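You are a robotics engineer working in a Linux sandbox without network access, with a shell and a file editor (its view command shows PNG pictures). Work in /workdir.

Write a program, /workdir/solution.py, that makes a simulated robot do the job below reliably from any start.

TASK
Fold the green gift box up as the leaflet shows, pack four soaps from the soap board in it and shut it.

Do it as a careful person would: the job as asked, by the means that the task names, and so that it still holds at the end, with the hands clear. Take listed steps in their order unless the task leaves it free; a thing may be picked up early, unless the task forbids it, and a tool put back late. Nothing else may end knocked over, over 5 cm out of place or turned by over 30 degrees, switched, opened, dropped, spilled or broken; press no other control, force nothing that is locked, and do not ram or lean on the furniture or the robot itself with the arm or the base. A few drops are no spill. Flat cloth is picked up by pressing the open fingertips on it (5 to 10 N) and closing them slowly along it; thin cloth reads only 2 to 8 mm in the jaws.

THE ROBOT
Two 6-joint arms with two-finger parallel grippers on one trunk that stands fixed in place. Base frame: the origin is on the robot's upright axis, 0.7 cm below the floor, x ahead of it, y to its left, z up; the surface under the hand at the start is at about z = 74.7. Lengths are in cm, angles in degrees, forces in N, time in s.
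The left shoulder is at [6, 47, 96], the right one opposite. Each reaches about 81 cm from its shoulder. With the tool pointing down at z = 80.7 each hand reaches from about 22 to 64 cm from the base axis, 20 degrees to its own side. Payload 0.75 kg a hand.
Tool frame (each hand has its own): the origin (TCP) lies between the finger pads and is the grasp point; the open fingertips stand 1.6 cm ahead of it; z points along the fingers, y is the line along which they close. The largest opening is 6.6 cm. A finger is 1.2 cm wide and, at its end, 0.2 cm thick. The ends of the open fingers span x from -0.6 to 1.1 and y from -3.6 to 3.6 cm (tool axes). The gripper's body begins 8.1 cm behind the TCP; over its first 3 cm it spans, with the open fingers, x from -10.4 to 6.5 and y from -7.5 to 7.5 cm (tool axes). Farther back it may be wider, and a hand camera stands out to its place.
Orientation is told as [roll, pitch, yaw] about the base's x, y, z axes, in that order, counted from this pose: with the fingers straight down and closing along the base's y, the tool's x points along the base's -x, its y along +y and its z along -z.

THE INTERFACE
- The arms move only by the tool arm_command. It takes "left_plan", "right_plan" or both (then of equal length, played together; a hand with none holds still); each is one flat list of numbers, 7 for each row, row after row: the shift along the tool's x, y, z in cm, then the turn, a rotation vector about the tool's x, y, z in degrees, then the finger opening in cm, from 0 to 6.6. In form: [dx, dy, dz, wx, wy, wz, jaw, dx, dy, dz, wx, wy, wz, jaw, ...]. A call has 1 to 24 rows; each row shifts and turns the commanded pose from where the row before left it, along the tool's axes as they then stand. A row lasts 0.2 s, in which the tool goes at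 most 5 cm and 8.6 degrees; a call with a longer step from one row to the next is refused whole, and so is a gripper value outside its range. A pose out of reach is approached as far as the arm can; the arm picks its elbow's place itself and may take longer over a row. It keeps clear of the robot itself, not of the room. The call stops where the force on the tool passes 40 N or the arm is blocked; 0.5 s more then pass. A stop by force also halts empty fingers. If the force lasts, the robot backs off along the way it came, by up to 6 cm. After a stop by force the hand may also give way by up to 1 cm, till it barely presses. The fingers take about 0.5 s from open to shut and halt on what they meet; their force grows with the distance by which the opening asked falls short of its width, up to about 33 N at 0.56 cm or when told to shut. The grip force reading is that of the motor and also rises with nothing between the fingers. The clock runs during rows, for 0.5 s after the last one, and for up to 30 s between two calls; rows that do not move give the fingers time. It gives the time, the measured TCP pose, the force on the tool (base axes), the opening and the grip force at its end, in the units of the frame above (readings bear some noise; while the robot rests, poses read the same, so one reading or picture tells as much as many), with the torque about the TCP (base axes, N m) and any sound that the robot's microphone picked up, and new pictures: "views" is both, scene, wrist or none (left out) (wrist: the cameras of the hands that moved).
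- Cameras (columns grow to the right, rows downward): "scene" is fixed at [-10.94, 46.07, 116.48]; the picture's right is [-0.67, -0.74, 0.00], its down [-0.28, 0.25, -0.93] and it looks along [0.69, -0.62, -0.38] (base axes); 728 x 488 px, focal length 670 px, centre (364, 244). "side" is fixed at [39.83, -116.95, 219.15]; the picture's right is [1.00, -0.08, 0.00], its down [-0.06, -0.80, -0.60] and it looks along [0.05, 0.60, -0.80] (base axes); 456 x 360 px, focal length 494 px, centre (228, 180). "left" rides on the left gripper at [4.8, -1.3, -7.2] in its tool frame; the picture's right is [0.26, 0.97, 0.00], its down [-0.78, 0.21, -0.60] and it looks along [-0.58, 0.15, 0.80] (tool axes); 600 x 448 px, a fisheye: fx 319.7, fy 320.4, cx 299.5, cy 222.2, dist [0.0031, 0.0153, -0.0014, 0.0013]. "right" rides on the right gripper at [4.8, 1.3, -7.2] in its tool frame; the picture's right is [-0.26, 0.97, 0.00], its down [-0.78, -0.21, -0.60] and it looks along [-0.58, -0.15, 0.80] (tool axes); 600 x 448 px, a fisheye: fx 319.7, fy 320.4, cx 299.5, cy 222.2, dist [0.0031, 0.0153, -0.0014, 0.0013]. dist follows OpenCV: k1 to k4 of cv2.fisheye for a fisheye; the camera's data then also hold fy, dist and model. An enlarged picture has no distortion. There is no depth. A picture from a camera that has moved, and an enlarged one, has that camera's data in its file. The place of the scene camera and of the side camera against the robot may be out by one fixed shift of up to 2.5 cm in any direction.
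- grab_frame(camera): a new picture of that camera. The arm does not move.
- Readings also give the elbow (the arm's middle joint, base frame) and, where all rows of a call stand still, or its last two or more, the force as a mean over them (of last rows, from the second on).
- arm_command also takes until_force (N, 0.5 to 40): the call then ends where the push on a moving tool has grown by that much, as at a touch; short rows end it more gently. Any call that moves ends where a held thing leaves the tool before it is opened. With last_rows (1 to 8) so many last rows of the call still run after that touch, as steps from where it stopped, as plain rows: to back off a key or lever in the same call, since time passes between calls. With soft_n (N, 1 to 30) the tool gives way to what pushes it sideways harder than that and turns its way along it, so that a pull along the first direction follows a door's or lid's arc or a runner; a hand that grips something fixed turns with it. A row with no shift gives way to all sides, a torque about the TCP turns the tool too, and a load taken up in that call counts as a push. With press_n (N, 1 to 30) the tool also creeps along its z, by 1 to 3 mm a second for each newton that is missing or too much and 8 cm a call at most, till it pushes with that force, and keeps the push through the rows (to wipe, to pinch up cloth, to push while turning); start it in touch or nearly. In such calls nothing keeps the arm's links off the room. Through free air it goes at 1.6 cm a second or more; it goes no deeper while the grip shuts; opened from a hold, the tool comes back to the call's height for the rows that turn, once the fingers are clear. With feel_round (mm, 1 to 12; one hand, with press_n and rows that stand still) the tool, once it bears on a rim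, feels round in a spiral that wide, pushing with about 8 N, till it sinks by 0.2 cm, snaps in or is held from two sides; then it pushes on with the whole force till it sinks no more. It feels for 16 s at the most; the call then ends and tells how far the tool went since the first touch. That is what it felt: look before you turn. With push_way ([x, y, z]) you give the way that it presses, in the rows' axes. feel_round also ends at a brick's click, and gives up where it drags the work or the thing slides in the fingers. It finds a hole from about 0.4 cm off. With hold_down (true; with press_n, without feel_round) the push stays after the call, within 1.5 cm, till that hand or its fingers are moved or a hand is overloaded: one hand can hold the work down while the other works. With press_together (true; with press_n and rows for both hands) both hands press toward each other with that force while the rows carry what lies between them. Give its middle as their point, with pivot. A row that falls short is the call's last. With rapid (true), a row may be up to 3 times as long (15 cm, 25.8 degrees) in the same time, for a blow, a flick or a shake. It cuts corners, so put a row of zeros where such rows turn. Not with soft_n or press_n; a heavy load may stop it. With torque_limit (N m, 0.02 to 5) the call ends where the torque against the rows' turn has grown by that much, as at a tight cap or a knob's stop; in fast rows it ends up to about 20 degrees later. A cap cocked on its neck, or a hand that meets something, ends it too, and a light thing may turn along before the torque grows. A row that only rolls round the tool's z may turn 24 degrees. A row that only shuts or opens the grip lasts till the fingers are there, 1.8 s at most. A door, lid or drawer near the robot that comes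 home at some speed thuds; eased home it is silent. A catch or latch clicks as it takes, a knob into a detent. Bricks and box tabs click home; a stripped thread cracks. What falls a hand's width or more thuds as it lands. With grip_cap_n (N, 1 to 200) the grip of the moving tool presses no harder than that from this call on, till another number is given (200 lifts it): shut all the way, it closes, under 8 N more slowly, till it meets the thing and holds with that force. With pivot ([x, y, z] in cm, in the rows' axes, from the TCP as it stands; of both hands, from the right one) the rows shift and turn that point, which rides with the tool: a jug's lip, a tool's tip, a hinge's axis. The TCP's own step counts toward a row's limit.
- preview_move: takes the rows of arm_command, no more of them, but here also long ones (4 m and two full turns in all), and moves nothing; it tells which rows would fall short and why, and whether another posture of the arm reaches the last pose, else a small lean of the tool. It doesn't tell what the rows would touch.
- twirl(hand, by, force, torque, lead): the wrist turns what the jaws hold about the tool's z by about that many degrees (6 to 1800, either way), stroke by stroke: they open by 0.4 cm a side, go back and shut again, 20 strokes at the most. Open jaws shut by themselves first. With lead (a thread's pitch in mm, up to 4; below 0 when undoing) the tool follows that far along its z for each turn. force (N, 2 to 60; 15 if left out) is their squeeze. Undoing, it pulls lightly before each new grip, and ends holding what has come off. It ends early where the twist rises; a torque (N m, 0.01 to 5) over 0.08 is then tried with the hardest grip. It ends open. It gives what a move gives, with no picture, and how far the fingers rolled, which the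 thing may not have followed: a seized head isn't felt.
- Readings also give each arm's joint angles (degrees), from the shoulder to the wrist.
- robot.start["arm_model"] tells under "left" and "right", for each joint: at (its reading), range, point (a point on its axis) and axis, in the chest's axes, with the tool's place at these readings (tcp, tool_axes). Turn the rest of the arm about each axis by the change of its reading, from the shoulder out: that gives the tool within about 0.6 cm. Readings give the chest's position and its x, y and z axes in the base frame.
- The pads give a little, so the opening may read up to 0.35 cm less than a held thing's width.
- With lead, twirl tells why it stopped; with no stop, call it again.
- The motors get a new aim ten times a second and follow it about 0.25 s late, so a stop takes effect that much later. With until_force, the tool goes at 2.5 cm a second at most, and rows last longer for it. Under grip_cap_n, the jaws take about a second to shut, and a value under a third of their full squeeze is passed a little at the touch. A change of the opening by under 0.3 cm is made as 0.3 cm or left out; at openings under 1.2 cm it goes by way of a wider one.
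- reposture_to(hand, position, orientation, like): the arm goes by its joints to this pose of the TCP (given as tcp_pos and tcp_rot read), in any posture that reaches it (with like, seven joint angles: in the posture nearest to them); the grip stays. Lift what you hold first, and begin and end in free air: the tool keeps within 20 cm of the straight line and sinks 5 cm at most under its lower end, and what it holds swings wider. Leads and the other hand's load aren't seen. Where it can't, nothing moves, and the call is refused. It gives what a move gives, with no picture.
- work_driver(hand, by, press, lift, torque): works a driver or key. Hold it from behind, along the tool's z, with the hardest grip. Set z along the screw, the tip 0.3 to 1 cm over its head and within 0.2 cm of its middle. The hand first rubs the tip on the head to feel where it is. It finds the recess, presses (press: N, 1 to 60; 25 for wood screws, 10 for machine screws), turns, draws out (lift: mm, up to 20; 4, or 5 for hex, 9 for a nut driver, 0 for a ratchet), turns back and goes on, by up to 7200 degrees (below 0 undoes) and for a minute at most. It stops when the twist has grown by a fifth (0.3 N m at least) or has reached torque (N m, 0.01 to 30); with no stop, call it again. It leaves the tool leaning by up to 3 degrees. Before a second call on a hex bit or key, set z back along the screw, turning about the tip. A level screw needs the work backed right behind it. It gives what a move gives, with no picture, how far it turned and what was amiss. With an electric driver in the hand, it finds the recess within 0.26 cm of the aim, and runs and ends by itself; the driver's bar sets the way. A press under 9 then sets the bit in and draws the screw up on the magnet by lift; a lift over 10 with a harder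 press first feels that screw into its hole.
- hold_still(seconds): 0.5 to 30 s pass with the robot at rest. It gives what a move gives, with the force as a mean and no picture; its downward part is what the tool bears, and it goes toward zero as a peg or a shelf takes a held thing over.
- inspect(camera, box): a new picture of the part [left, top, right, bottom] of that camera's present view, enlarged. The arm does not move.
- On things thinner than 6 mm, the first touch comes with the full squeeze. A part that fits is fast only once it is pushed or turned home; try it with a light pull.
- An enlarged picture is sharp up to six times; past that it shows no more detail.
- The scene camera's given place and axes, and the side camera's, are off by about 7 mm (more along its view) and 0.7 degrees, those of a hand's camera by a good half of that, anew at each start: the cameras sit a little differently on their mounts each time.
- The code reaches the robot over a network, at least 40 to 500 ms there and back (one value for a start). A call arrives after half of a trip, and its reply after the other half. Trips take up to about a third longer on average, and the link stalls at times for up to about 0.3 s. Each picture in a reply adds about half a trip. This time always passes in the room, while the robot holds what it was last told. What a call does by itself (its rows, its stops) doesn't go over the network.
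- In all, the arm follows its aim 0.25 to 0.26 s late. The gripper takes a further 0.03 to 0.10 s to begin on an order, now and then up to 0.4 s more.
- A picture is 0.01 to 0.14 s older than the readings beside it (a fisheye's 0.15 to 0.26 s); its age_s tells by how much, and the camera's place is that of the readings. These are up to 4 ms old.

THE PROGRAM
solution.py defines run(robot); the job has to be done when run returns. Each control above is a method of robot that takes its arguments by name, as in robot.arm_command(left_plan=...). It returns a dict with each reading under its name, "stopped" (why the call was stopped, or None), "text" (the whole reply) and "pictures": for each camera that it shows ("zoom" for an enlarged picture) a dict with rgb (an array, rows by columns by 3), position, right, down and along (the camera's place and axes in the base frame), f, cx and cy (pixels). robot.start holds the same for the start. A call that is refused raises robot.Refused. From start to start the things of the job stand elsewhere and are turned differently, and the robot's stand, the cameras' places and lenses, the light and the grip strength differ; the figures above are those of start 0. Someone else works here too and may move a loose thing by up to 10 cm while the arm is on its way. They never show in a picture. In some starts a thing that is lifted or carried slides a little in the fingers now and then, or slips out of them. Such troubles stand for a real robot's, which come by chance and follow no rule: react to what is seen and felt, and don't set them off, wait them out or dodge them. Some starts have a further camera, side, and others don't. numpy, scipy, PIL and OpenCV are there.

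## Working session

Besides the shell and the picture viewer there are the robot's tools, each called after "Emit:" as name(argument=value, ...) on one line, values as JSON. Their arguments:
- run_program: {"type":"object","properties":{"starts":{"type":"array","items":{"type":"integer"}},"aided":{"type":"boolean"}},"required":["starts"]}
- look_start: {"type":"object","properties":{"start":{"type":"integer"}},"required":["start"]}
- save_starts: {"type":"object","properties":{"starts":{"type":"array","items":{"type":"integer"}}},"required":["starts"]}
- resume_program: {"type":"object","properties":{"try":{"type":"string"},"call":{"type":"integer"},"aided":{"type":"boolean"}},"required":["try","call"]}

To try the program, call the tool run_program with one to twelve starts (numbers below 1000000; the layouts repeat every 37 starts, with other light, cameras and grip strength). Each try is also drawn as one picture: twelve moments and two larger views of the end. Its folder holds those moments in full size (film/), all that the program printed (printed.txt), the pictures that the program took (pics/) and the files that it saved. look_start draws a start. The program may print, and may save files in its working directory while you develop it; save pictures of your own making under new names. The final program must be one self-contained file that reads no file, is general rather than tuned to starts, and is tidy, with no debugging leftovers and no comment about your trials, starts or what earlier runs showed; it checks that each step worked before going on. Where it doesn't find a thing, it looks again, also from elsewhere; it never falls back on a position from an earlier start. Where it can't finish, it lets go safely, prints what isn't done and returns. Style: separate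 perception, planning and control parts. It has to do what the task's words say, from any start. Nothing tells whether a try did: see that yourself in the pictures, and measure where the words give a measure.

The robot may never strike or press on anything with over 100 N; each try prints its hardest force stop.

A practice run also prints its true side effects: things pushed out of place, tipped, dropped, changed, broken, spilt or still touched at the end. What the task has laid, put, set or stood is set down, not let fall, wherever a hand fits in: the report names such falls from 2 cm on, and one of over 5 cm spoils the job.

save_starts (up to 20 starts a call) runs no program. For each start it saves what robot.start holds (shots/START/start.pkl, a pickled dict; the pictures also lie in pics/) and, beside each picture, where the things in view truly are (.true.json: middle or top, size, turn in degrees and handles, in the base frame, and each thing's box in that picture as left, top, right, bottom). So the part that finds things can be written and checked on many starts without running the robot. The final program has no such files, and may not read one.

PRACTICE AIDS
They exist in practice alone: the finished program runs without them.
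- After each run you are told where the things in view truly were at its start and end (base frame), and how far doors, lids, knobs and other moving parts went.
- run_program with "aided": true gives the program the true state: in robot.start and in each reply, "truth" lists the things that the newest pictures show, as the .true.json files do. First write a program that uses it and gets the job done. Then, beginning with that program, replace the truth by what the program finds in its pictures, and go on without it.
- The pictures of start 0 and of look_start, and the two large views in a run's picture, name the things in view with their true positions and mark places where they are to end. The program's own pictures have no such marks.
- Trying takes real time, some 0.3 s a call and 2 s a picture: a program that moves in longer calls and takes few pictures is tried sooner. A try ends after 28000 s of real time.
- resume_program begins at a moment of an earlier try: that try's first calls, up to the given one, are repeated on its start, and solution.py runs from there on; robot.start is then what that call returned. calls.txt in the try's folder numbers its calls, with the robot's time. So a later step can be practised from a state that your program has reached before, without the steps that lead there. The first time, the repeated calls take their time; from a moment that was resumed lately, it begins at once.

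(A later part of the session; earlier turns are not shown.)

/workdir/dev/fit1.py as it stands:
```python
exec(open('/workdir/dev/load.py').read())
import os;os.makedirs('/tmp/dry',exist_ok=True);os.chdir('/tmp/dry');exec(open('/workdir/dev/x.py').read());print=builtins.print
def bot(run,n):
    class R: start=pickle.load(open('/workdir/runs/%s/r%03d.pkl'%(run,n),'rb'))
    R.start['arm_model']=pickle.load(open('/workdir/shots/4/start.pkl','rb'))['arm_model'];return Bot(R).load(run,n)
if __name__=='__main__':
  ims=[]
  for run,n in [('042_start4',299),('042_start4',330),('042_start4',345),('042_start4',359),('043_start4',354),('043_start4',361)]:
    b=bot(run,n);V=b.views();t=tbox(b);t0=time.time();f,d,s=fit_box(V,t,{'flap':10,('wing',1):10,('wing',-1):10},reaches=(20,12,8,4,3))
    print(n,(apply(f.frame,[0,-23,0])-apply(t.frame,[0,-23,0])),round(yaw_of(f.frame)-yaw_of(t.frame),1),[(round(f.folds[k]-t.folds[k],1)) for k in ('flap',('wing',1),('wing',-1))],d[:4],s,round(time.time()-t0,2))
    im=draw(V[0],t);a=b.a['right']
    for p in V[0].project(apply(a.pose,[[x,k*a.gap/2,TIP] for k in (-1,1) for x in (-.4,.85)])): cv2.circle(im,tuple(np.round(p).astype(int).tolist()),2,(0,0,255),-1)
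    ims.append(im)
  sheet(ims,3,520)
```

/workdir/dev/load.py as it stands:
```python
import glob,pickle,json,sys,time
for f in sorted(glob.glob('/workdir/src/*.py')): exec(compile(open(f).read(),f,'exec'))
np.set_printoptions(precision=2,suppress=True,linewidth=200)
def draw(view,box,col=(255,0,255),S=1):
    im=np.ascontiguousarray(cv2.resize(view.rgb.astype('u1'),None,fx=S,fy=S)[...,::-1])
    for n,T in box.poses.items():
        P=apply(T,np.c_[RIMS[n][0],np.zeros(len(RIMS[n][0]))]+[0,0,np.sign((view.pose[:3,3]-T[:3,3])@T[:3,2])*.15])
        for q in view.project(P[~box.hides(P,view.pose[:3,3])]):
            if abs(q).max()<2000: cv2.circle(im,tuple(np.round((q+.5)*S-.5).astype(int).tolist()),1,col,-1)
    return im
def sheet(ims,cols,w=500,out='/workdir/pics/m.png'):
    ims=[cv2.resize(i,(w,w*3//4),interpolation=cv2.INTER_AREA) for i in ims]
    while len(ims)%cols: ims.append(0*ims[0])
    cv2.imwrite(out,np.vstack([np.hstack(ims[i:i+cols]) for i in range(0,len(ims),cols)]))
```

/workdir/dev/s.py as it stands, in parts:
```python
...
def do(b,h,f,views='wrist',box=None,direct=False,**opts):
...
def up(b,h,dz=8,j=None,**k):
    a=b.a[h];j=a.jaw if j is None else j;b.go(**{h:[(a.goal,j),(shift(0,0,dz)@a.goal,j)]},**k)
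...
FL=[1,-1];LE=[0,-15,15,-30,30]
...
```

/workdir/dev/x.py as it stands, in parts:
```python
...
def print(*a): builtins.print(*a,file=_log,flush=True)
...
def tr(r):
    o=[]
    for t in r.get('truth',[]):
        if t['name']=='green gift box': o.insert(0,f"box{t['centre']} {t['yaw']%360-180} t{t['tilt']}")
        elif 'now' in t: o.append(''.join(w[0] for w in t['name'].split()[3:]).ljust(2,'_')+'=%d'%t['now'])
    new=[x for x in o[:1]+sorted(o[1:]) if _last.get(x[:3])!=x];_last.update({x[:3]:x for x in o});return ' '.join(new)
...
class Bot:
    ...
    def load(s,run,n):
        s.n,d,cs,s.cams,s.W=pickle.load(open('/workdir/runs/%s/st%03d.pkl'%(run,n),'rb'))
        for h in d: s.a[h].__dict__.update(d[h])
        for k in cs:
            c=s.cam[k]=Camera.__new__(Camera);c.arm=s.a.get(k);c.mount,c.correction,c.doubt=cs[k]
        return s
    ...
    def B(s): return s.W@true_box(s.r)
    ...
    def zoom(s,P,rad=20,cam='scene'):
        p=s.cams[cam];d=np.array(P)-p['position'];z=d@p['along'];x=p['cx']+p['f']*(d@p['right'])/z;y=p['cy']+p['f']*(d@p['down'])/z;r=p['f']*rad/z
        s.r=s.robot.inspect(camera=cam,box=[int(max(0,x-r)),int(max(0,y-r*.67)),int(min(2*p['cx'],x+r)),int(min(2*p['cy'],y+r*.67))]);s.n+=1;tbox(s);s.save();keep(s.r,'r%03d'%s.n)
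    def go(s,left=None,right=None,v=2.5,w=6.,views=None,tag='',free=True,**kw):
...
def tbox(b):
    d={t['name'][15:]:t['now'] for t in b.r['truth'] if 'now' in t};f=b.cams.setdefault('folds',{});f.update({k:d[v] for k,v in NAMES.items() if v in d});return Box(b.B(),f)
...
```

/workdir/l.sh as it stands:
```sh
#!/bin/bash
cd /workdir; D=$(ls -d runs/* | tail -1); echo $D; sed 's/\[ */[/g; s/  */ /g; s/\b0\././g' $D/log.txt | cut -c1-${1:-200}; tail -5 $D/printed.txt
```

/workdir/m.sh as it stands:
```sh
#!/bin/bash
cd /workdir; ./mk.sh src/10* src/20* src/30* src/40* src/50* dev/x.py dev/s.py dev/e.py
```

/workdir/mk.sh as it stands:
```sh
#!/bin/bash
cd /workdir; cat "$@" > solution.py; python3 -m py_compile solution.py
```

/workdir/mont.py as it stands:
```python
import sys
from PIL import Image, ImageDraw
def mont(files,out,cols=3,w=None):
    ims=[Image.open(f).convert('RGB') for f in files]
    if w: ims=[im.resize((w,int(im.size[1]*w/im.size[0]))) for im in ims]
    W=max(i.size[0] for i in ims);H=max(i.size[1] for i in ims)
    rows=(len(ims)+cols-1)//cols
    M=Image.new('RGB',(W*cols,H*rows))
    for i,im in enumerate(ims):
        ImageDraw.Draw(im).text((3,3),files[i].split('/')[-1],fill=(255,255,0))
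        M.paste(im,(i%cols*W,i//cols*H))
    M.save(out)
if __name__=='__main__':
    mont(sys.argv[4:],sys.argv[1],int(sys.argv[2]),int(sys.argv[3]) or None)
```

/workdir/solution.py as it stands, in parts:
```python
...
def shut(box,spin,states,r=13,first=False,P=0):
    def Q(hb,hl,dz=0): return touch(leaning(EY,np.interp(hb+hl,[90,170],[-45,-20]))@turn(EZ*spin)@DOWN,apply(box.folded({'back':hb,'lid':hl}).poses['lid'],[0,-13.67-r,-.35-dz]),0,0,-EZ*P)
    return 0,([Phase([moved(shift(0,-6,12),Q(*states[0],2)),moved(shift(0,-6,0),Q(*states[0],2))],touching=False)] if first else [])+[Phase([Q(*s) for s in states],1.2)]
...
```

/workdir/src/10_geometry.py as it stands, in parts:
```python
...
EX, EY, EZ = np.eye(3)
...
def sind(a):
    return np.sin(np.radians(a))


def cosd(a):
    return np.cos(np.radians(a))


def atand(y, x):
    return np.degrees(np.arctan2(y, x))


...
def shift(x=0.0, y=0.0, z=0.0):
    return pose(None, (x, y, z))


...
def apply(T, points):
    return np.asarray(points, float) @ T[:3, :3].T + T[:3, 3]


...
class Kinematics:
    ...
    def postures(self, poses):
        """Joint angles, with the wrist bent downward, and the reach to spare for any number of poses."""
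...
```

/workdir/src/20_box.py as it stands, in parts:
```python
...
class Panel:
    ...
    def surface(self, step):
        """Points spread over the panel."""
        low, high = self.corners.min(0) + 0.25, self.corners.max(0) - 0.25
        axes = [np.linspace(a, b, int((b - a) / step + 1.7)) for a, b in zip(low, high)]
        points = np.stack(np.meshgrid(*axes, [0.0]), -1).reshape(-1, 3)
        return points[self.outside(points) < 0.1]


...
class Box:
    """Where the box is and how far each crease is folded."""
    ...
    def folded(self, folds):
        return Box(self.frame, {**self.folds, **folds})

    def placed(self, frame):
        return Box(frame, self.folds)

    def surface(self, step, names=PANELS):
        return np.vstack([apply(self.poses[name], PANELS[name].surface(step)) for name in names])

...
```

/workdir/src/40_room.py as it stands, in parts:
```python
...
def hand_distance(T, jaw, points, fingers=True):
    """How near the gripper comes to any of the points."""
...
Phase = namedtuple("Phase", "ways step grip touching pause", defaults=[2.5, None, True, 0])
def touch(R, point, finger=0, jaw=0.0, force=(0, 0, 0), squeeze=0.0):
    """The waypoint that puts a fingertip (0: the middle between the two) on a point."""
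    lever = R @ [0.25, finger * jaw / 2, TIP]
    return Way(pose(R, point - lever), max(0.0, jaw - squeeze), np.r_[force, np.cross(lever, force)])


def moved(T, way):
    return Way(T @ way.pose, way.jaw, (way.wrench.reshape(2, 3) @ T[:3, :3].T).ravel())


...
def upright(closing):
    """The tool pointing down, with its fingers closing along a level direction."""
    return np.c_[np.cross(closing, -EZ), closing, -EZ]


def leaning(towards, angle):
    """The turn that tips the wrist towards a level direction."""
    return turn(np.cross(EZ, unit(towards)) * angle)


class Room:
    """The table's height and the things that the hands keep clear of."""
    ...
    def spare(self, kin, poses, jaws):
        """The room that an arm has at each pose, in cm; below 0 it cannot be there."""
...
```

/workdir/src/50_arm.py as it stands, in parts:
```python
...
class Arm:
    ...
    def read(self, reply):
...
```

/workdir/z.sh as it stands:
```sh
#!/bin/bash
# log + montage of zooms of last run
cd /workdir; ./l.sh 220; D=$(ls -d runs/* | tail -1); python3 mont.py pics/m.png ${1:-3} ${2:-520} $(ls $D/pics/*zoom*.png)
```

Emit:
resume_program(try="056_start4", call=435, aided=true)

```text
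start 4: the program ran to its end; ended at 1498 s after 17 calls; force stops 0; side effects: gift box flap is still touched; picture: runs/058_start4/film.png
truly, at the start (base frame, cm): green gift box middle [42.7, -7.5, 74.9], turned 177.0 degrees; soap middle [38.5, 33.1, 76.6], turned -148.0 degrees; green gift box inside top [42.7, -7.6, 75.1], turned 177.0 degrees; soap middle [47.3, 20.7, 76.6], turned -147.0 degrees; soap middle [42.3, 26.4, 76.6], turned -144.0 degrees; soap middle [33.5, 38.8, 76.6], turned -143.0 degrees; green gift box right front ear middle [30.9, 4.0, 74.9], turned to -0.0 degrees (shut 90.0, open 0.0); green gift box right side middle [30.3, -6.8, 74.9], turned to 0.0 degrees (shut 90.0, open 0.0); green gift box front wall middle [43.3, 3.4, 74.9], turned to -0.0 degrees (shut 90.0, open 0.0); green gift box wall top middle [43.5, 6.5, 74.9], turned to -0.0 degrees (shut 90.0, open 0.0); green gift box inner wall middle [43.7, 9.6, 74.9], turned to -0.0 degrees (shut 90.0, open 0.0); green gift box right back ear middle [29.7, -17.5, 74.9], turned to 0.0 degrees (shut 90.0, open 0.0); green gift box back wall middle [42.0, -18.4, 74.9], turned to -0.0 degrees (shut 90.0, open 0.0); green gift box left front ear middle [55.7, 2.5, 74.9], turned to -0.0 degrees (shut 90.0, open 0.0); green gift box left side middle [55.1, -8.2, 74.9], turned to 0.0 degrees (shut 90.0, open 0.0); soap board middle [40.4, 29.7, 75.2], turned -145.0 degrees
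truly, at the end (base frame, cm): green gift box middle [42.8, -16.9, 74.9], turned -178.0 degrees; soap middle [38.5, 33.1, 76.6], turned -148.0 degrees; green gift box inside top [42.8, -17.0, 75.1], turned -178.0 degrees; soap middle [47.3, 20.7, 76.6], turned -147.0 degrees; soap middle [42.3, 26.4, 76.6], turned -144.0 degrees; soap middle [33.5, 38.8, 76.6], turned -143.0 degrees; green gift box lid flap middle [42.6, -11.5, 90.2], turned to 31.2 degrees (shut 90.0, open 0.0); green gift box lid middle [42.8, -19.8, 85.2], turned to 59.0 degrees (shut 90.0, open 0.0); green gift box wall top middle [42.5, -9.0, 80.4], turned to 86.7 degrees (shut 90.0, open 0.0); green gift box left lid wing middle [51.8, -17.9, 83.7], turned to 96.3 degrees (shut 90.0, open 0.0); green gift box inner wall middle [42.5, -9.4, 77.8], turned to 92.5 degrees (shut 90.0, open 0.0); green gift box front wall middle [42.5, -8.7, 77.7], turned to 89.5 degrees (shut 90.0, open 0.0); green gift box right lid wing middle [31.5, -19.9, 85.5], turned to -3.4 degrees (shut 90.0, open 0.0); green gift box left side middle [52.4, -16.6, 77.7], turned to 89.2 degrees (shut 90.0, open 0.0); green gift box right side middle [33.1, -17.2, 77.7], turned to 89.1 degrees (shut 90.0, open 0.0); green gift box back wall middle [43.0, -25.4, 77.7], turned to 82.4 degrees (shut 90.0, open 0.0)
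truly, parts that move: green gift box right front ear turns from 90 (shut) to 0 (open) degrees: -0 at the start, -0 to -0 on the way, -0 at the end; green gift box right side turns from 90 (shut) to 0 (open) degrees: 0 at the start, 0 to 89.4 on the way, 89.1 at the end; green gift box front wall turns from 90 (shut) to 0 (open) degrees: -0 at the start, -0 to 90.5 on the way, 89.5 at the end; green gift box wall top turns from 90 (shut) to 0 (open) degrees: -0 at the start, -0 to 90.3 on the way, 86.7 at the end; green gift box inner wall turns from 90 (shut) to 0 (open) degrees: -0 at the start, -0 to 92.5 on the way, 92.5 at the end; green gift box right back ear turns from 90 (shut) to 0 (open) degrees: 0 at the start, 0 to 138.9 on the way, 86.9 at the end; green gift box back wall turns from 90 (shut) to 0 (open) degrees: -0 at the start, -0 to 90.4 on the way, 82.4 at the end; green gift box left front ear turns from 90 (shut) to 0 (open) degrees: -0 at the start, -0 to 90.6 on the way, 89.6 at the end
```

```bash
cd /workdir; ./z.sh 2 450 | grep -v "PICK s"
```

```text
runs/058_start4
436 steer0 l e [-.1 -.2 .1] F [-5 7 3] gap .0 17.3 box[41.8, -9.5, 74.9] .0 t0 fw=89 iw=92 l_=66 lf=86 lfe=89 llw=96 ls=89 rlw=18 rs=89 wt=86
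437 steer0 l e [-.5 -.5 .1] F [-6 8 2] gap .0 17.4 box[41.8, -10.3, 74.9] .0 t0 l_=68 lf=91 rlw=16
438 steer0 l e [-.9 -.8 . ] F [-5 8 2] gap .0 17.2 box[41.8, -11.4, 74.9] .0 t0 l_=69 lf=90 rlw=14
439 steer0 l e [-.3 -.5 -.1] F [-7 18 1] gap .0 17.2 box[42.3, -12.4, 74.9] .0 t0 l_=70 lf=84 rlw=13
440 steer0 l e [.1 -.2 -.1] F [-9 29 2] gap .0 17.2 box[42.9, -13.3, 74.9] -1.0 t0 lf=81
442 shut0 r e [. .1 -. ] F [6 6 0] gap .0 5.4 box[42.7, -14.9, 74.9] .0 t0 l_=72 lf=70 rlw=11
443 steer0 l e [-2. -1.8 .1] F [-7 10 2] gap .0 17.6 box[43.2, -15.8, 74.9] .0 t0 l_=73 lf=72 rlw=10
444 shut0 r e [.9 -.6 .5] F [-5 -12 7] gap .0 5.8 box[43.5, -15.8, 74.9] .0 t0 l_=76 lf=70 rlw=6
445 away l e [.1 -.2 -.4] F [7 -6 -2] gap .0 17.7 box[43.1, -15.4, 74.9] 1.0 t0 l_=78 rlw=3
446 shut0 r e [-.1 .3 . ] F [6 7 1] gap .0 6.3 box[42.9, -16.8, 74.9] 1.0 t0 l_=83 lf=56 rlw=-4
447 shut0 r e [-. .1 .5] F [-1 0 10] gap .0 5.9 box[43.0, -16.8, 74.9] 1.0 t0 l_=86 lf=33 rlw=-11
448 shut0 r e [-.1 .1 .2] F [5 4 12] gap .0 5.7 box[42.9, -16.8, 74.9] 1.0 t0 l_=87 lf=19 rlw=-13
449 shut0 r e [-.2 -. . ] F [1 2 14] gap .0 6.5 box[42.8, -16.9, 74.9] 1.0 t0 l_=88 lf=4 rlw=-15
450 off r e [-.2 -.2 -.4] F [0 1 -4] gap .0 5.4 box[42.8, -16.9, 74.9] 2.0 t0 l_=59 lf=30 rlw=-3
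lf=31
```

```bash
cd /workdir; cat >> dev/s.py <<'EOF'
def corner(box,flip,states,r=4.5,first=False):
    def Q(hb,hl,dz=0):
        tip=apply(box.folded({'back':hb,'lid':hl}).poses['lid'],[0,-13.67-r,-.2-dz]);d=tip-[0,-8.35,4.2];l=45 if hl<50 else min(45,atand(d[2],d[1]))
        return touch(leaning(EY,-l)@upright(flip*EY),tip,flip,5.4 if hl<58 else d[1]/cosd(l),8*np.array([0,sind(hb+hl),cosd(hb+hl)])*(dz==0)*(hb>80))
    return 0,([Phase([moved(shift(0,-4,4),Q(*states[0],2)),Q(*states[0],2)],touching=False)] if first else [])+[Phase([Q(*s) for s in states],.8)]
EOF
cat > dev/e.py <<'EOF'
def run(robot):
    b=Bot(robot).load('056_start4',430);b.quiet=1;b.verb=1;b.least=-6;box=tbox(b);a=b.a['left']
    S=lambda st,**k:do(b,'right',shut,spin=0,states=[st],box=box,views=None,direct=True,**k)
    C=lambda st,**k:do(b,'right',corner,flip=1,states=[st],box=box,views=None,direct=True,**k)
    T=lambda st,**k:do(b,'left',steer,spin=0,states=[st],box=box,views=None,direct=True,**k)
    S([(89,40),(70,27),(40,22),(30,15)]);box=tbox(b)
    C([(box.folds['back'],box.folds['lid']),(70,28),(89,30),(89,45),(89,60),(89,60)],first=True);b.zoom(b.B()[:3,3]+[0,0,5],16)
    b.go(left=[(shift(0,3,4)@a.goal,0),(shift(0,16,9)@a.goal,0)],tag='away');b.go(left=[(shift(0,-2,3)@a.goal,0)],tag='l');box=tbox(b)
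    C([(89,64)]*2);box=tbox(b);hl=box.folds['lid'];fl=box.folds['flap']
    T([(hl,fl),(hl,fl)],first=True,r=3.2)
    for i in range(4):
        T([(64,104)]*2,r=3.2,F=5+3*i);box=tbox(b)
        if box.folds['flap']>101: break
    b.zoom(b.B()[:3,3]+[0,0,5],16)
    for h,r in ((70,3),(75,2.2),(80,1.4)): T([(h,104)]*2,r=r,F=5+3*i);C([(89,h)]*2)
    b.go(left=[(a.goal,0),(shift(0,4,2)@a.goal,0),(shift(0,12,8)@a.goal,0)],tag='away');box=tbox(b)
    C([(90,90)]*2)
    do(b,'left',pin,p=[(0,5.5,5.5)],lean=[30],head=[90],spin=[0,180],P=15,views=None)
    up(b,'right',10,tag='off');up(b,'left',10,tag='off');b.r=robot.hold_still(seconds=20);b.n+=1;print(tr(b.r));b.zoom(b.B()[:3,3]+[0,0,5],18)
EOF
./m.sh
```

```text
(no output)
```

Emit:
resume_program(try="056_start4", call=430, aided=true)

```text
start 4: the program ran to its end; ended at 1446 s after 2 calls; force stops 0; side effects: gift box roll is still touched; picture: runs/059_start4/film.png
truly, at the start (base frame, cm): green gift box middle [42.7, -7.5, 74.9], turned 177.0 degrees; soap middle [38.5, 33.1, 76.6], turned -148.0 degrees; green gift box inside top [42.7, -7.6, 75.1], turned 177.0 degrees; soap middle [47.3, 20.7, 76.6], turned -147.0 degrees; soap middle [42.3, 26.4, 76.6], turned -144.0 degrees; soap middle [33.5, 38.8, 76.6], turned -143.0 degrees; green gift box right front ear middle [30.9, 4.0, 74.9], turned to -0.0 degrees (shut 90.0, open 0.0); green gift box right side middle [30.3, -6.8, 74.9], turned to 0.0 degrees (shut 90.0, open 0.0); green gift box front wall middle [43.3, 3.4, 74.9], turned to -0.0 degrees (shut 90.0, open 0.0); green gift box wall top middle [43.5, 6.5, 74.9], turned to -0.0 degrees (shut 90.0, open 0.0); green gift box inner wall middle [43.7, 9.6, 74.9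], turned to -0.0 degrees (shut 90.0, open 0.0); green gift box right back ear middle [29.7, -17.5, 74.9], turned to 0.0 degrees (shut 90.0, open 0.0); green gift box back wall middle [42.0, -18.4, 74.9], turned to -0.0 degrees (shut 90.0, open 0.0); green gift box left front ear middle [55.7, 2.5, 74.9], turned to -0.0 degrees (shut 90.0, open 0.0); green gift box left side middle [55.1, -8.2, 74.9], turned to 0.0 degrees (shut 90.0, open 0.0); soap board middle [40.4, 29.7, 75.2], turned -145.0 degrees
truly, at the end (base frame, cm): green gift box middle [41.7, -9.5, 74.9], turned 180.0 degrees; soap middle [38.5, 33.1, 76.6], turned -148.0 degrees; green gift box inside top [41.7, -9.7, 75.1], turned 180.0 degrees; soap middle [47.3, 20.7, 76.6], turned -147.0 degrees; soap middle [42.3, 26.4, 76.6], turned -144.0 degrees; soap middle [33.5, 38.8, 76.6], turned -143.0 degrees; green gift box wall top middle [41.7, -1.8, 80.4], turned to 86.8 degrees (shut 90.0, open 0.0); green gift box front wall middle [41.7, -1.4, 77.7], turned to 90.5 degrees (shut 90.0, open 0.0); green gift box inner wall middle [41.7, -2.1, 77.7], turned to 92.5 degrees (shut 90.0, open 0.0); green gift box lid middle [41.6, -24.6, 85.8], turned to 23.9 degrees (shut 90.0, open 0.0); green gift box lid flap middle [41.6, -25.7, 94.4], turned to 70.0 degrees (shut 90.0, open 0.0); green gift box left side middle [51.4, -9.6, 77.7], turned to 89.1 degrees (shut 90.0, open 0.0); green gift box left lid wing middle [50.5, -22.8, 86.9], turned to 96.5 degrees (shut 90.0, open 0.0); green gift box right side middle [32.0, -9.5, 77.7], turned to 89.4 degrees (shut 90.0, open 0.0); green gift box right lid wing middle [30.5, -23.7, 86.5], turned to 27.4 degrees (shut 90.0, open 0.0); green gift box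 back wall middle [41.6, -19.7, 76.8], turned to 43.9 degrees (shut 90.0, open 0.0)
truly, parts that move: green gift box right front ear turns from 90 (shut) to 0 (open) degrees: -0 at the start, -0 to -0 on the way, -0 at the end; green gift box right side turns from 90 (shut) to 0 (open) degrees: 0 at the start, 0 to 89.4 on the way, 89.4 at the end; green gift box front wall turns from 90 (shut) to 0 (open) degrees: -0 at the start, -0 to 90.5 on the way, 90.5 at the end; green gift box wall top turns from 90 (shut) to 0 (open) degrees: -0 at the start, -0 to 90.3 on the way, 86.8 at the end; green gift box inner wall turns from 90 (shut) to 0 (open) degrees: -0 at the start, -0 to 92.5 on the way, 92.5 at the end; green gift box right back ear turns from 90 (shut) to 0 (open) degrees: 0 at the start, 0 to 138.9 on the way, 86.9 at the end; green gift box back wall turns from 90 (shut) to 0 (open) degrees: -0 at the start, -0 to 87.1 on the way, 43.9 at the end; green gift box left front ear turns from 90 (shut) to 0 (open) degrees: -0 at the start, -0 to 90.6 on the way, 90.6 at the end
```

```bash
cd /workdir; ./z.sh 3 400 | grep -v "PICK [sc]"
```

```text
runs/059_start4
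432 shut0 r e [-.3 .2 -.3] F [0 2 2] gap .0 5.4 box[41.7, -9.5, 74.9] .0 t0 fw=90 iw=92 l_=23 lf=70 lfe=90 llw=96 ls=89 rlw=27 rs=89 wt=86ls: cannot access 'runs/059_start4/pics/*zoom*.png': No such file or directory
Traceback (most recent call last):
  File "/workdir/mont.py", line 14, in <module>
    mont(sys.argv[4:],sys.argv[1],int(sys.argv[2]),int(sys.argv[3]) or None)
    ~~~~^^^^^^^^^^^^^^^^^^^^^^^^^^^^^^^^^^^^^^^^^^^^^^^^^^^^^^^^^^^^^^^^^^^^
  File "/workdir/mont.py", line 6, in mont
    W=max(i.size[0] for i in ims);H=max(i.size[1] for i in ims)
ValueError: max() iterable argument is empty
```

```bash
cd /workdir; tail -1 runs/059_start4/log.txt; sed -i "s/'056_start4',430/'059_start4',432/; s/    S(\[(89,40),(70,27),(40,22),(30,15)\]);box=tbox(b)//; s/corner,flip=1,states=\[st\],box=box,views=None,direct=True/corner,flip=FL,states=[st],box=box,views=None,direct=True/" dev/e.py; ./m.sh; cp runs/056_start4/r418.pkl runs/059_start4/r432.pkl; python3 - <<'EOF'
exec(open('/workdir/dev/fit1.py').read().split("if __name__")[0])
exec(open('/workdir/dev/s.py').read())
b=bot('059_start4',432);a=b.a['right'];box=Box(b.B(),b.cams['folds']);room=Room(box.frame[2,3]-.15,[]);pts=box.placed(np.eye(4)).surface(1.2)
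for fl in FL:
    c,ph=corner(box.placed(np.eye(4)),fl,[(43,23),(70,28),(89,30),(89,45),(89,60),(90,90)],first=True);W=[w for p in ph for w in p.ways];P=box.frame@np.array([w.pose for w in W])
    print(fl,room.spare(a.kin,P,np.array([w.jaw for w in W])),[round(hand_distance(w.pose,w.jaw,pts,False),1) for w in W],a.kin.postures(P)[0][2])
print(a.joints)
EOF
```

```text
PICK corner -6.1 1 [(52.4, 23.9), (70, 28), (89, 30), (89, 45), (89, 60), (89, 60)] True
1 [10.99  9.38  9.16  8.59  7.96  7.7   7.42  7.33] [np.float64(5.0), np.float64(3.1), np.float64(1.8), np.float64(-0.8), np.float64(-1.1), np.float64(-1.5), np.float64(-2.0), np.float64(-3.1)] [  9.05  24.37 121.45  67.61  48.66 -42.72]
-1 [7.54 8.83 8.1  6.14 5.36 5.47 5.58 2.59] [np.float64(5.0), np.float64(3.1), np.float64(1.8), np.float64(-0.8), np.float64(-1.1), np.float64(-1.5), np.float64(-2.0), np.float64(-3.1)] [  9.21  23.82 122.57  68.19  48.35 136.61]
[  0.61  15.93 119.68  53.21  57.47 -32.8 ]
```

```bash
cd /workdir; sed -i "s/b.least=-6/b.least=-60/; s/corner,flip=FL/corner,flip=1/" dev/e.py; ./m.sh
```

```text
(no output)
```

Emit:
resume_program(try="059_start4", call=432, aided=true)

```text
start 4: the program ran to its end; ended at 1519 s after 28 calls; force stops 0; side effects: gift box flap is still touched; picture: runs/060_start4/film.png
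truly, at the start (base frame, cm): green gift box middle [42.7, -7.5, 74.9], turned 177.0 degrees; soap middle [38.5, 33.1, 76.6], turned -148.0 degrees; green gift box inside top [42.7, -7.6, 75.1], turned 177.0 degrees; soap middle [47.3, 20.7, 76.6], turned -147.0 degrees; soap middle [42.3, 26.4, 76.6], turned -144.0 degrees; soap middle [33.5, 38.8, 76.6], turned -143.0 degrees; green gift box right front ear middle [30.9, 4.0, 74.9], turned to -0.0 degrees (shut 90.0, open 0.0); green gift box right side middle [30.3, -6.8, 74.9], turned to 0.0 degrees (shut 90.0, open 0.0); green gift box front wall middle [43.3, 3.4, 74.9], turned to -0.0 degrees (shut 90.0, open 0.0); green gift box wall top middle [43.5, 6.5, 74.9], turned to -0.0 degrees (shut 90.0, open 0.0); green gift box inner wall middle [43.7, 9.6, 74.9], turned to -0.0 degrees (shut 90.0, open 0.0); green gift box right back ear middle [29.7, -17.5, 74.9], turned to 0.0 degrees (shut 90.0, open 0.0); green gift box back wall middle [42.0, -18.4, 74.9], turned to -0.0 degrees (shut 90.0, open 0.0); green gift box left front ear middle [55.7, 2.5, 74.9], turned to -0.0 degrees (shut 90.0, open 0.0); green gift box left side middle [55.1, -8.2, 74.9], turned to 0.0 degrees (shut 90.0, open 0.0); soap board middle [40.4, 29.7, 75.2], turned -145.0 degrees
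truly, at the end (base frame, cm): green gift box middle [41.6, -9.1, 74.9], turned -180.0 degrees; soap middle [38.5, 33.1, 76.6], turned -148.0 degrees; green gift box inside top [41.6, -9.3, 75.1], turned -180.0 degrees; soap middle [42.3, 26.4, 76.6], turned -144.0 degrees; soap middle [33.5, 38.8, 76.6], turned -143.0 degrees; green gift box lid flap middle [41.6, -3.1, 89.6], turned to 26.2 degrees (shut 90.0, open 0.0); green gift box lid middle [41.6, -11.6, 84.8], turned to 61.5 degrees (shut 90.0, open 0.0); green gift box wall top middle [41.6, -1.2, 80.4], turned to 86.7 degrees (shut 90.0, open 0.0); green gift box left lid wing middle [50.7, -10.1, 83.3], turned to 94.6 degrees (shut 90.0, open 0.0); green gift box back wall middle [41.7, -17.6, 77.7], turned to 83.2 degrees (shut 90.0, open 0.0); green gift box inner wall middle [41.6, -1.6, 77.8], turned to 92.6 degrees (shut 90.0, open 0.0); green gift box front wall middle [41.6, -0.9, 77.7], turned to 89.5 degrees (shut 90.0, open 0.0); green gift box right lid wing middle [30.3, -11.5, 85.1], turned to -3.4 degrees (shut 90.0, open 0.0); green gift box left back ear middle [48.4, -16.9, 77.7], turned to 89.1 degrees (shut 90.0, open 0.0); green gift box right back ear middle [34.9, -17.0, 77.7], turned to 89.1 degrees (shut 90.0, open 0.0); green gift box left side middle [51.3, -9.0, 77.7], turned to 89.1 degrees (shut 90.0, open 0.0)
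truly, parts that move: green gift box right front ear turns from 90 (shut) to 0 (open) degrees: -0 at the start, -0 to -0 on the way, -0 at the end; green gift box right side turns from 90 (shut) to 0 (open) degrees: 0 at the start, 0 to 89.4 on the way, 89.1 at the end; green gift box front wall turns from 90 (shut) to 0 (open) degrees: -0 at the start, -0 to 90.5 on the way, 89.5 at the end; green gift box wall top turns from 90 (shut) to 0 (open) degrees: -0 at the start, -0 to 86.8 on the way, 86.7 at the end; green gift box inner wall turns from 90 (shut) to 0 (open) degrees: -0 at the start, -0 to 92.6 on the way, 92.6 at the end; green gift box right back ear turns from 90 (shut) to 0 (open) degrees: 0 at the start, 0 to 90.6 on the way, 89.1 at the end; green gift box back wall turns from 90 (shut) to 0 (open) degrees: -0 at the start, -0 to 90.5 on the way, 83.2 at the end; green gift box left front ear turns from 90 (shut) to 0 (open) degrees: -0 at the start, -0 to -0 on the way, -0 at the end
```

```bash
cd /workdir; ./z.sh 3 400 | grep -v "PICK [sc]"
```

```text
runs/060_start4
434 corner1 r e [-.5 .1 -.6] F [-2 -4 6] gap 5.4 .7 box[41.7, -9.6, 74.9] .0 t0 bw=90 fw=90 iw=92 l_=61 lbe=90 lf=70 llw=96 rbe=90 rlw=24 rs=89 wt=86
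436 away l e [.1 .2 -2.6] F [6 -4 -3] gap .0 17.5 box[41.7, -9.3, 74.9] .0 t0 lf=69 ls=89 rlw=23
437 l l e [-.4 .4 -.3] F [-1 2 -5] gap .0 17.2 
438 corner0 r e [-.6 -.1 -.9] F [-3 -4 5] gap 5.4 .8 l_=70 rlw=13
440 steer1 l e [-.2 .1 . ] F [-6 5 2] gap .0 17.4 fw=89
441 steer0 l e [-.1 .1 .1] F [-7 12 2] gap .0 17.1 box[41.6, -9.5, 74.9] .0 t0 l_=72 lbe=89 lf=88 rbe=89
442 steer0 l e [.1 .1 .3] F [-7 16 4] gap .0 17.3 bw=89
443 steer0 l e [. -. .4] F [-4 18 6] gap .0 17.3 l_=73 lf=86
444 steer0 l e [-. -.1 .4] F [-3 20 8] gap .0 17.3 bw=88 l_=74 lf=85
446 steer0 l e [. -.6 1.7] F [0 18 14] gap .0 17.4 box[41.8, -9.6, 74.9] .0 t0 bw=86 l_=76 lf=82
447 corner0 r e [-.4 -.6 -.7] F [-5 -11 15] gap 5.4 1.4 box[41.8, -9.7, 74.9] .0 t0
448 steer0 l e [.1 -.8 2.2] F [1 18 18] gap .0 17.2 llw=95
449 corner0 r e [-.3 -.7 -.2] F [-9 -15 20] gap 5.1 .1 
450 steer0 l e [.1 -1. 2.7] F [-1 19 18] gap .0 17.2 l_=77 lf=81
451 corner0 r e [-.2 -.8 .1] F [-12 -20 27] gap 5.05 .2 llw=94
452 away l e [-.1 .1 -.3] F [7 -5 -3] gap .0 17.5 box[41.8, -9.6, 74.9] .0 t0 bw=87 l_=84 rlw=-2
453 corner0 r e [-.4 -.4 .1] F [-8 -8 16] gap 4.83 .7 bw=88 l_=87 rlw=-9 rs=88
PICK pin 3.7 (0, 5.5, 5.5) 30 90 0 15
456 pin1 l e [-.1 -.1 .4] F [9 -11 14] gap .0 17.5 bw=89 l_=89 lf=3 rbe=90 rs=89
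457 off r e [-.1 -.1 -.4] F [0 0 -3] gap 4.83 .1 lf=0 rlw=-15
458 off l e [-.2 -.1 -.8] F [-2 2 -4] gap .0 16.9 box[41.6, -9.1, 74.9] .0 t0 bw=83 l_=61 lf=25 rbe=89 rlw=-3
lf=26
```

```bash
cd /workdir; python3 - <<'EOF'
s=open('dev/e.py').read().split('\n')
s=[l for l in s if not l.startswith(("    C([(box.folds['back']","    b.go(left=[(shift(0,3,4)"))]
s='\n'.join(s).replace("'059_start4',432","'060_start4',437").replace("C([(89,64)]*2);","").replace("C([(89,h)]*2)","C([(89,h-6)]*2)").replace("T([(64,104)]","T([(62,104)]")
open('dev/e.py','w').write(s)
EOF
./m.sh
```

```text
(no output)
```

Emit:
resume_program(try="060_start4", call=437, aided=true)

```text
start 4: the program ran to its end; ended at 1514 s after 19 calls; force stops 0; side effects: none; picture: runs/061_start4/film.png
truly, at the start (base frame, cm): green gift box middle [42.7, -7.5, 74.9], turned 177.0 degrees; soap middle [38.5, 33.1, 76.6], turned -148.0 degrees; green gift box inside top [42.7, -7.6, 75.1], turned 177.0 degrees; soap middle [47.3, 20.7, 76.6], turned -147.0 degrees; soap middle [42.3, 26.4, 76.6], turned -144.0 degrees; soap middle [33.5, 38.8, 76.6], turned -143.0 degrees; green gift box right front ear middle [30.9, 4.0, 74.9], turned to -0.0 degrees (shut 90.0, open 0.0); green gift box right side middle [30.3, -6.8, 74.9], turned to 0.0 degrees (shut 90.0, open 0.0); green gift box front wall middle [43.3, 3.4, 74.9], turned to -0.0 degrees (shut 90.0, open 0.0); green gift box wall top middle [43.5, 6.5, 74.9], turned to -0.0 degrees (shut 90.0, open 0.0); green gift box inner wall middle [43.7, 9.6, 74.9], turned to -0.0 degrees (shut 90.0, open 0.0); green gift box right back ear middle [29.7, -17.5, 74.9], turned to 0.0 degrees (shut 90.0, open 0.0); green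 gift box back wall middle [42.0, -18.4, 74.9], turned to -0.0 degrees (shut 90.0, open 0.0); green gift box left front ear middle [55.7, 2.5, 74.9], turned to -0.0 degrees (shut 90.0, open 0.0); green gift box left side middle [55.1, -8.2, 74.9], turned to 0.0 degrees (shut 90.0, open 0.0); soap board middle [40.4, 29.7, 75.2], turned -145.0 degrees
truly, at the end (base frame, cm): green gift box middle [41.7, -9.1, 74.9], turned 180.0 degrees; soap middle [38.5, 33.1, 76.6], turned -148.0 degrees; green gift box inside top [41.7, -9.3, 75.1], turned 180.0 degrees; soap middle [47.3, 20.7, 76.6], turned -147.0 degrees; soap middle [42.3, 26.4, 76.6], turned -144.0 degrees; soap middle [33.5, 38.8, 76.6], turned -143.0 degrees; green gift box lid flap middle [41.7, -2.2, 80.9], turned to 93.0 degrees (shut 90.0, open 0.0); green gift box wall top middle [41.7, -1.2, 80.4], turned to 86.7 degrees (shut 90.0, open 0.0); green gift box lid middle [41.7, -10.0, 81.8], turned to 82.7 degrees (shut 90.0, open 0.0); green gift box back wall middle [41.7, -17.4, 77.7], turned to 86.9 degrees (shut 90.0, open 0.0); green gift box inner wall middle [41.7, -1.6, 77.8], turned to 92.6 degrees (shut 90.0, open 0.0); green gift box front wall middle [41.7, -0.9, 77.7], turned to 89.5 degrees (shut 90.0, open 0.0); green gift box left back ear middle [48.4, -17.0, 77.7], turned to 89.4 degrees (shut 90.0, open 0.0); green gift box right back ear middle [34.9, -16.9, 77.7], turned to 89.4 degrees (shut 90.0, open 0.0); green gift box left lid wing middle [50.7, -9.3, 79.8], turned to 96.4 degrees (shut 90.0, open 0.0); green gift box right lid wing middle [30.4, -9.7, 82.0], turned to -3.5 degrees (shut 90.0, open 0.0)
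truly, parts that move: green gift box right front ear turns from 90 (shut) to 0 (open) degrees: -0 at the start, -0 to -0 on the way, -0 at the end; green gift box right side turns from 90 (shut) to 0 (open) degrees: 0 at the start, 0 to 89.4 on the way, 89.2 at the end; green gift box front wall turns from 90 (shut) to 0 (open) degrees: -0 at the start, -0 to 90.5 on the way, 89.5 at the end; green gift box wall top turns from 90 (shut) to 0 (open) degrees: -0 at the start, -0 to 86.8 on the way, 86.7 at the end; green gift box inner wall turns from 90 (shut) to 0 (open) degrees: -0 at the start, -0 to 92.6 on the way, 92.6 at the end; green gift box right back ear turns from 90 (shut) to 0 (open) degrees: 0 at the start, 0 to 90.6 on the way, 89.4 at the end; green gift box back wall turns from 90 (shut) to 0 (open) degrees: -0 at the start, -0 to 90.5 on the way, 86.9 at the end; green gift box left front ear turns from 90 (shut) to 0 (open) degrees: -0 at the start, -0 to -0 on the way, -0 at the end
```

```bash
cd /workdir; ./z.sh 3 400 | grep -v "PICK [sc]"
```

```text
runs/061_start4
439 steer1 l e [-. .1 . ] F [-5 6 3] gap .0 17.0 box[41.7, -9.3, 74.9] .0 t0 bw=90 fw=89 iw=92 l_=61 lbe=90 lf=69 llw=96 rbe=90 rlw=23 rs=89 wt=86
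440 steer0 l e [-.4 -.1 .1] F [-6 9 3] gap .0 17.6 l_=62 lbe=89 lf=103 rbe=89
442 steer0 l e [-.4 -.7 .4] F [0 1 2] gap .0 17.7 lf=109
443 corner0 r e [-.6 -.1 -.9] F [0 -4 8] gap 5.42 2.2 l_=70 lbe=90 lf=113 ls=89 rbe=90
444 steer0 l e [-.4 -.6 .4] F [1 3 3] gap .0 17.3 lf=111
445 corner0 r e [-.6 -.2 -.9] F [-3 -7 13] gap 5.42 2.0 l_=73 lf=114
446 steer0 l e [-.4 -.6 .4] F [-1 3 2] gap .0 17.0 l_=74 lf=113
447 corner0 r e [-.6 -.2 -.6] F [-4 -6 13] gap 5.15 2.0 l_=77
448 away l e [.1 -.1 -.1] F [7 -5 -2] gap .0 17.3 box[41.7, -9.3, 74.9] -1.0 t0 l_=78 lf=97 rlw=3
449 corner0 r e [-.5 -.4 -.2] F [-8 -8 14] gap 4.83 .3 box[41.7, -9.3, 74.9] .0 t0 l_=89 lf=90 rlw=-17
PICK pin 3.7 (0, 5.5, 5.5) 30 90 0 15
452 pin1 l e [-.1 .2 .1] F [7 -7 16] gap .0 17.4 box[41.8, -9.2, 74.9] .0 t0
453 off r e [-. -.1 -.3] F [0 0 -4] gap 4.83 .1 lbe=89 rlw=-18
454 off l e [-.1 .1 -.7] F [0 1 -4] gap .0 17.4 box[41.7, -9.1, 74.9] .0 t0 bw=86 l_=82 lf=93 rbe=89 rlw=-3
```

```bash
cd /workdir
for r in 040 041; do sed -n '/^def run/,$p' runs/${r}_start4/solution.py; grep -v PICK runs/${r}_start4/log.txt | sed 's/\[ */[/g; s/  */ /g; s/\b0\././g' | cut -c1-150 | head -24; done; python3 mont.py pics/m.png 4 330 $(for s in 1 3 9 15 17 25 26 28 32 33 35 36; do echo shots/$s/pics/000_scene.png; done)
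```

```text
def run(robot):
    b=Bot(robot).load('031_start4',174);b.quiet=1;b.verb=1
    drag(b,36,-20,0,p=(0,-2))
    do(b,'right',pin,p=[(2,-4,0)],lean=[15],head=[-90],spin=[90,-90],P=20,jaw=0,views=None);b.verb=4
    do(b,'left',roll2,flip=1,views=None);b.verb=1
    for a in (55,70,85,100): do(b,'left',over,flip=1,a0=a,a1=a+15,direct=True,views=None);print(tipof(b,'left',-1))
    up(b,'right',10,tag='up');b.go(right=b.park('right'));b.zoom(b.B()[:3,3]+[0,4,4],15)
    a=b.a['left'];f=np.r_[0,4,-8,0,0,0]
    b.go(left=[(a.goal,a.jaw,f),(shift(y=8)@a.goal,a.jaw,f),(shift(y=8)@a.goal,a.jaw,a.f)],v=1,tag='drag');box=tbox(b)
    for l in (42,28,14): do(b,'left',unlean,flip=1,l0=l,l1=l-14,jaw=a.jaw,direct=True,views=None,box=box);print(tipof(b,'left',-1))
    b.go(left=[(a.goal,0,a.f)]*3,grip_cap_n=40,tag='shut');b.zoom(b.B()[:3,3]+[0,4,4],15)
    b.go(left=[(a.goal,a.jaw),(a.goal,6),(a.goal,6)],tag='end');b.zoom(b.B()[:3,3]+[0,4,4],15)
176 drag r e [-.1 .1 .2] F [0 0 -4] gap 6.58 .0 box[36.5, -20.4, 74.9] 2.0 t0 bw=0 fw=0 iw=10 lbe=71 lfe=72 ls=81 rbe=72 rfe=72 rs=81 wt=15
179 pin1 r e [-.4 -.2 -.2] F [3 1 14] gap .0 9.6 l_=0
182 roll21 l e [-.1 .1 -.7] F [0 3 -4] gap .0 25.3 box[36.7, -21.1, 74.9] 3.0 t0 fw=15 iw=20 wt=30
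183 roll22 l e [-. -.2 .4] F [-4 10 2] gap 2.95 .1 fw=52 iw=18 lfe=77 ls=76 rfe=77 rs=76 wt=29
184 roll23 l e [-.2 -.2 .4] F [-4 10 4] gap 4.58 .2 fw=69 iw=19 lfe=82 ls=74 rfe=82 rs=74
185 roll24 l e [-.2 -.1 .3] F [-4 10 5] gap 4.6 .2 fw=83 iw=21 lfe=87 rfe=87 wt=32
186 over0 l e [-.2 .1 .2] F [0 1 9] gap 4.58 1.7 fw=90 iw=24 lfe=99 ls=76 rfe=99 rs=76 wt=34
[-6.21 5.31 7.54]
187 over0 l e [-.3 .2 .3] F [-2 4 13] gap 5.03 5.3 fw=91 iw=32 lfe=103 ls=77 rfe=103 rs=77 wt=39
[-6.28 5.15 6.76]
188 over0 l e [-.3 -. .8] F [-1 2 17] gap 4.9 6.2 fw=92 iw=45 lfe=104 ls=78 rfe=104 rs=78 wt=36
[-6.3 4.99 6.38]
189 over0 l e [-.3 -.3 1.5] F [-1 1 17] gap 4.55 7.3 iw=56 ls=79 rs=79 wt=32
[-6.31 4.98 6.11]
190 up r e [-. -. -.] F [0 0 -4] gap .0 9.0 iw=58 ls=80 rs=80
193 drag l e [-.2 -.6 1.1] F [3 -12 15] gap 4.6 8.3 box[36.9, -14.6, 75.1] 4.0 t1 bw=-1 fw=81 iw=75 lfe=88 ls=82 rfe=88 rs=82 wt=31
194 unlean0 l e [-.7 .8 -1.2] F [-4 8 4] gap 4.38 1.5 box[36.8, -14.4, 74.9] 3.0 t0 bw=0 fw=88 iw=105 lfe=89 ls=85 rfe=89 rs=85 wt=37
[-6.7 5.18 2.93]
195 unlean0 l e [-.7 .7 -1.3] F [-5 9 4] gap 4.38 1.2 fw=89 iw=110 wt=35
[-6.66 4.69 1.85]
def run(robot):
    b=Bot(robot).load('039_start4',273);b.quiet=1;b.verb=1
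    a=b.a['left']
    for j in (1.3,1.8,1.3,1.8,2.4,1.8,1.3): b.go(left=[(a.goal,j,a.f)]*3,tag='j')
    b.zoom(b.B()[:3,3]+[0,4,4],15)
    for cap in (6,10,16): b.go(left=[(a.goal,0,a.f)]*4,tag='cap',grip_cap_n=cap)
    b.go(left=[(a.goal,3,a.f)]*3,tag='j')
    up(b,'right',tag='up')
    b.go(left=[(a.goal,a.jaw),(a.goal,6),(a.goal,6)],tag='end');b.zoom(b.B()[:3,3]+[0,4,4],15)
 !! ['heard: click, click']
274 j l e [-.4 .4 -1. ] F [0 0 1] gap 1.27 .1 box[33.1, -7.9, 74.9] .0 t0 bw=0 fw=90 iw=90 lbe=79 lfe=89 ls=89 rbe=70 rfe=89 rs=89 wt=90
275 j l e [-.3 .2 -.8] F [-1 3 0] gap 1.77 .1 iw=89
276 j l e [-.3 .3 -.8] F [-2 5 -2] gap 1.3 .0 box[33.2, -7.9, 74.9] .0 t0
277 j l e [-.2 .2 -.6] F [-3 6 -2] gap 1.77 .1 
278 j l e [-.2 .3 -.7] F [-2 5 -2] gap 2.38 .0 wt=91
279 j l e [-.1 .2 -.6] F [2 -7 -2] gap 1.77 .1 
280 j l e [-.1 .2 -.6] F [1 -2 -1] gap 1.3 .5 
282 cap l e [-.1 .3 -.6] F [2 -6 0] gap .93 4.0 box[33.3, -8.0, 74.9] .0 t0
283 cap l e [-.1 .3 -.6] F [1 -6 0] gap .9 9.5 
284 cap l e [-.1 .3 -.6] F [-1 -2 -2] gap .88 15.7 
285 j l e [. .2 -.6] F [4 -9 -3] gap 2.98 .0 iw=88
286 up r e [-.2 -.2 -1.7] F [0 0 -3] gap .0 .0 fw=89 wt=90
287 end l e [.1 -.1 -.1] F [0 0 -3] gap 5.97 .1 
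```

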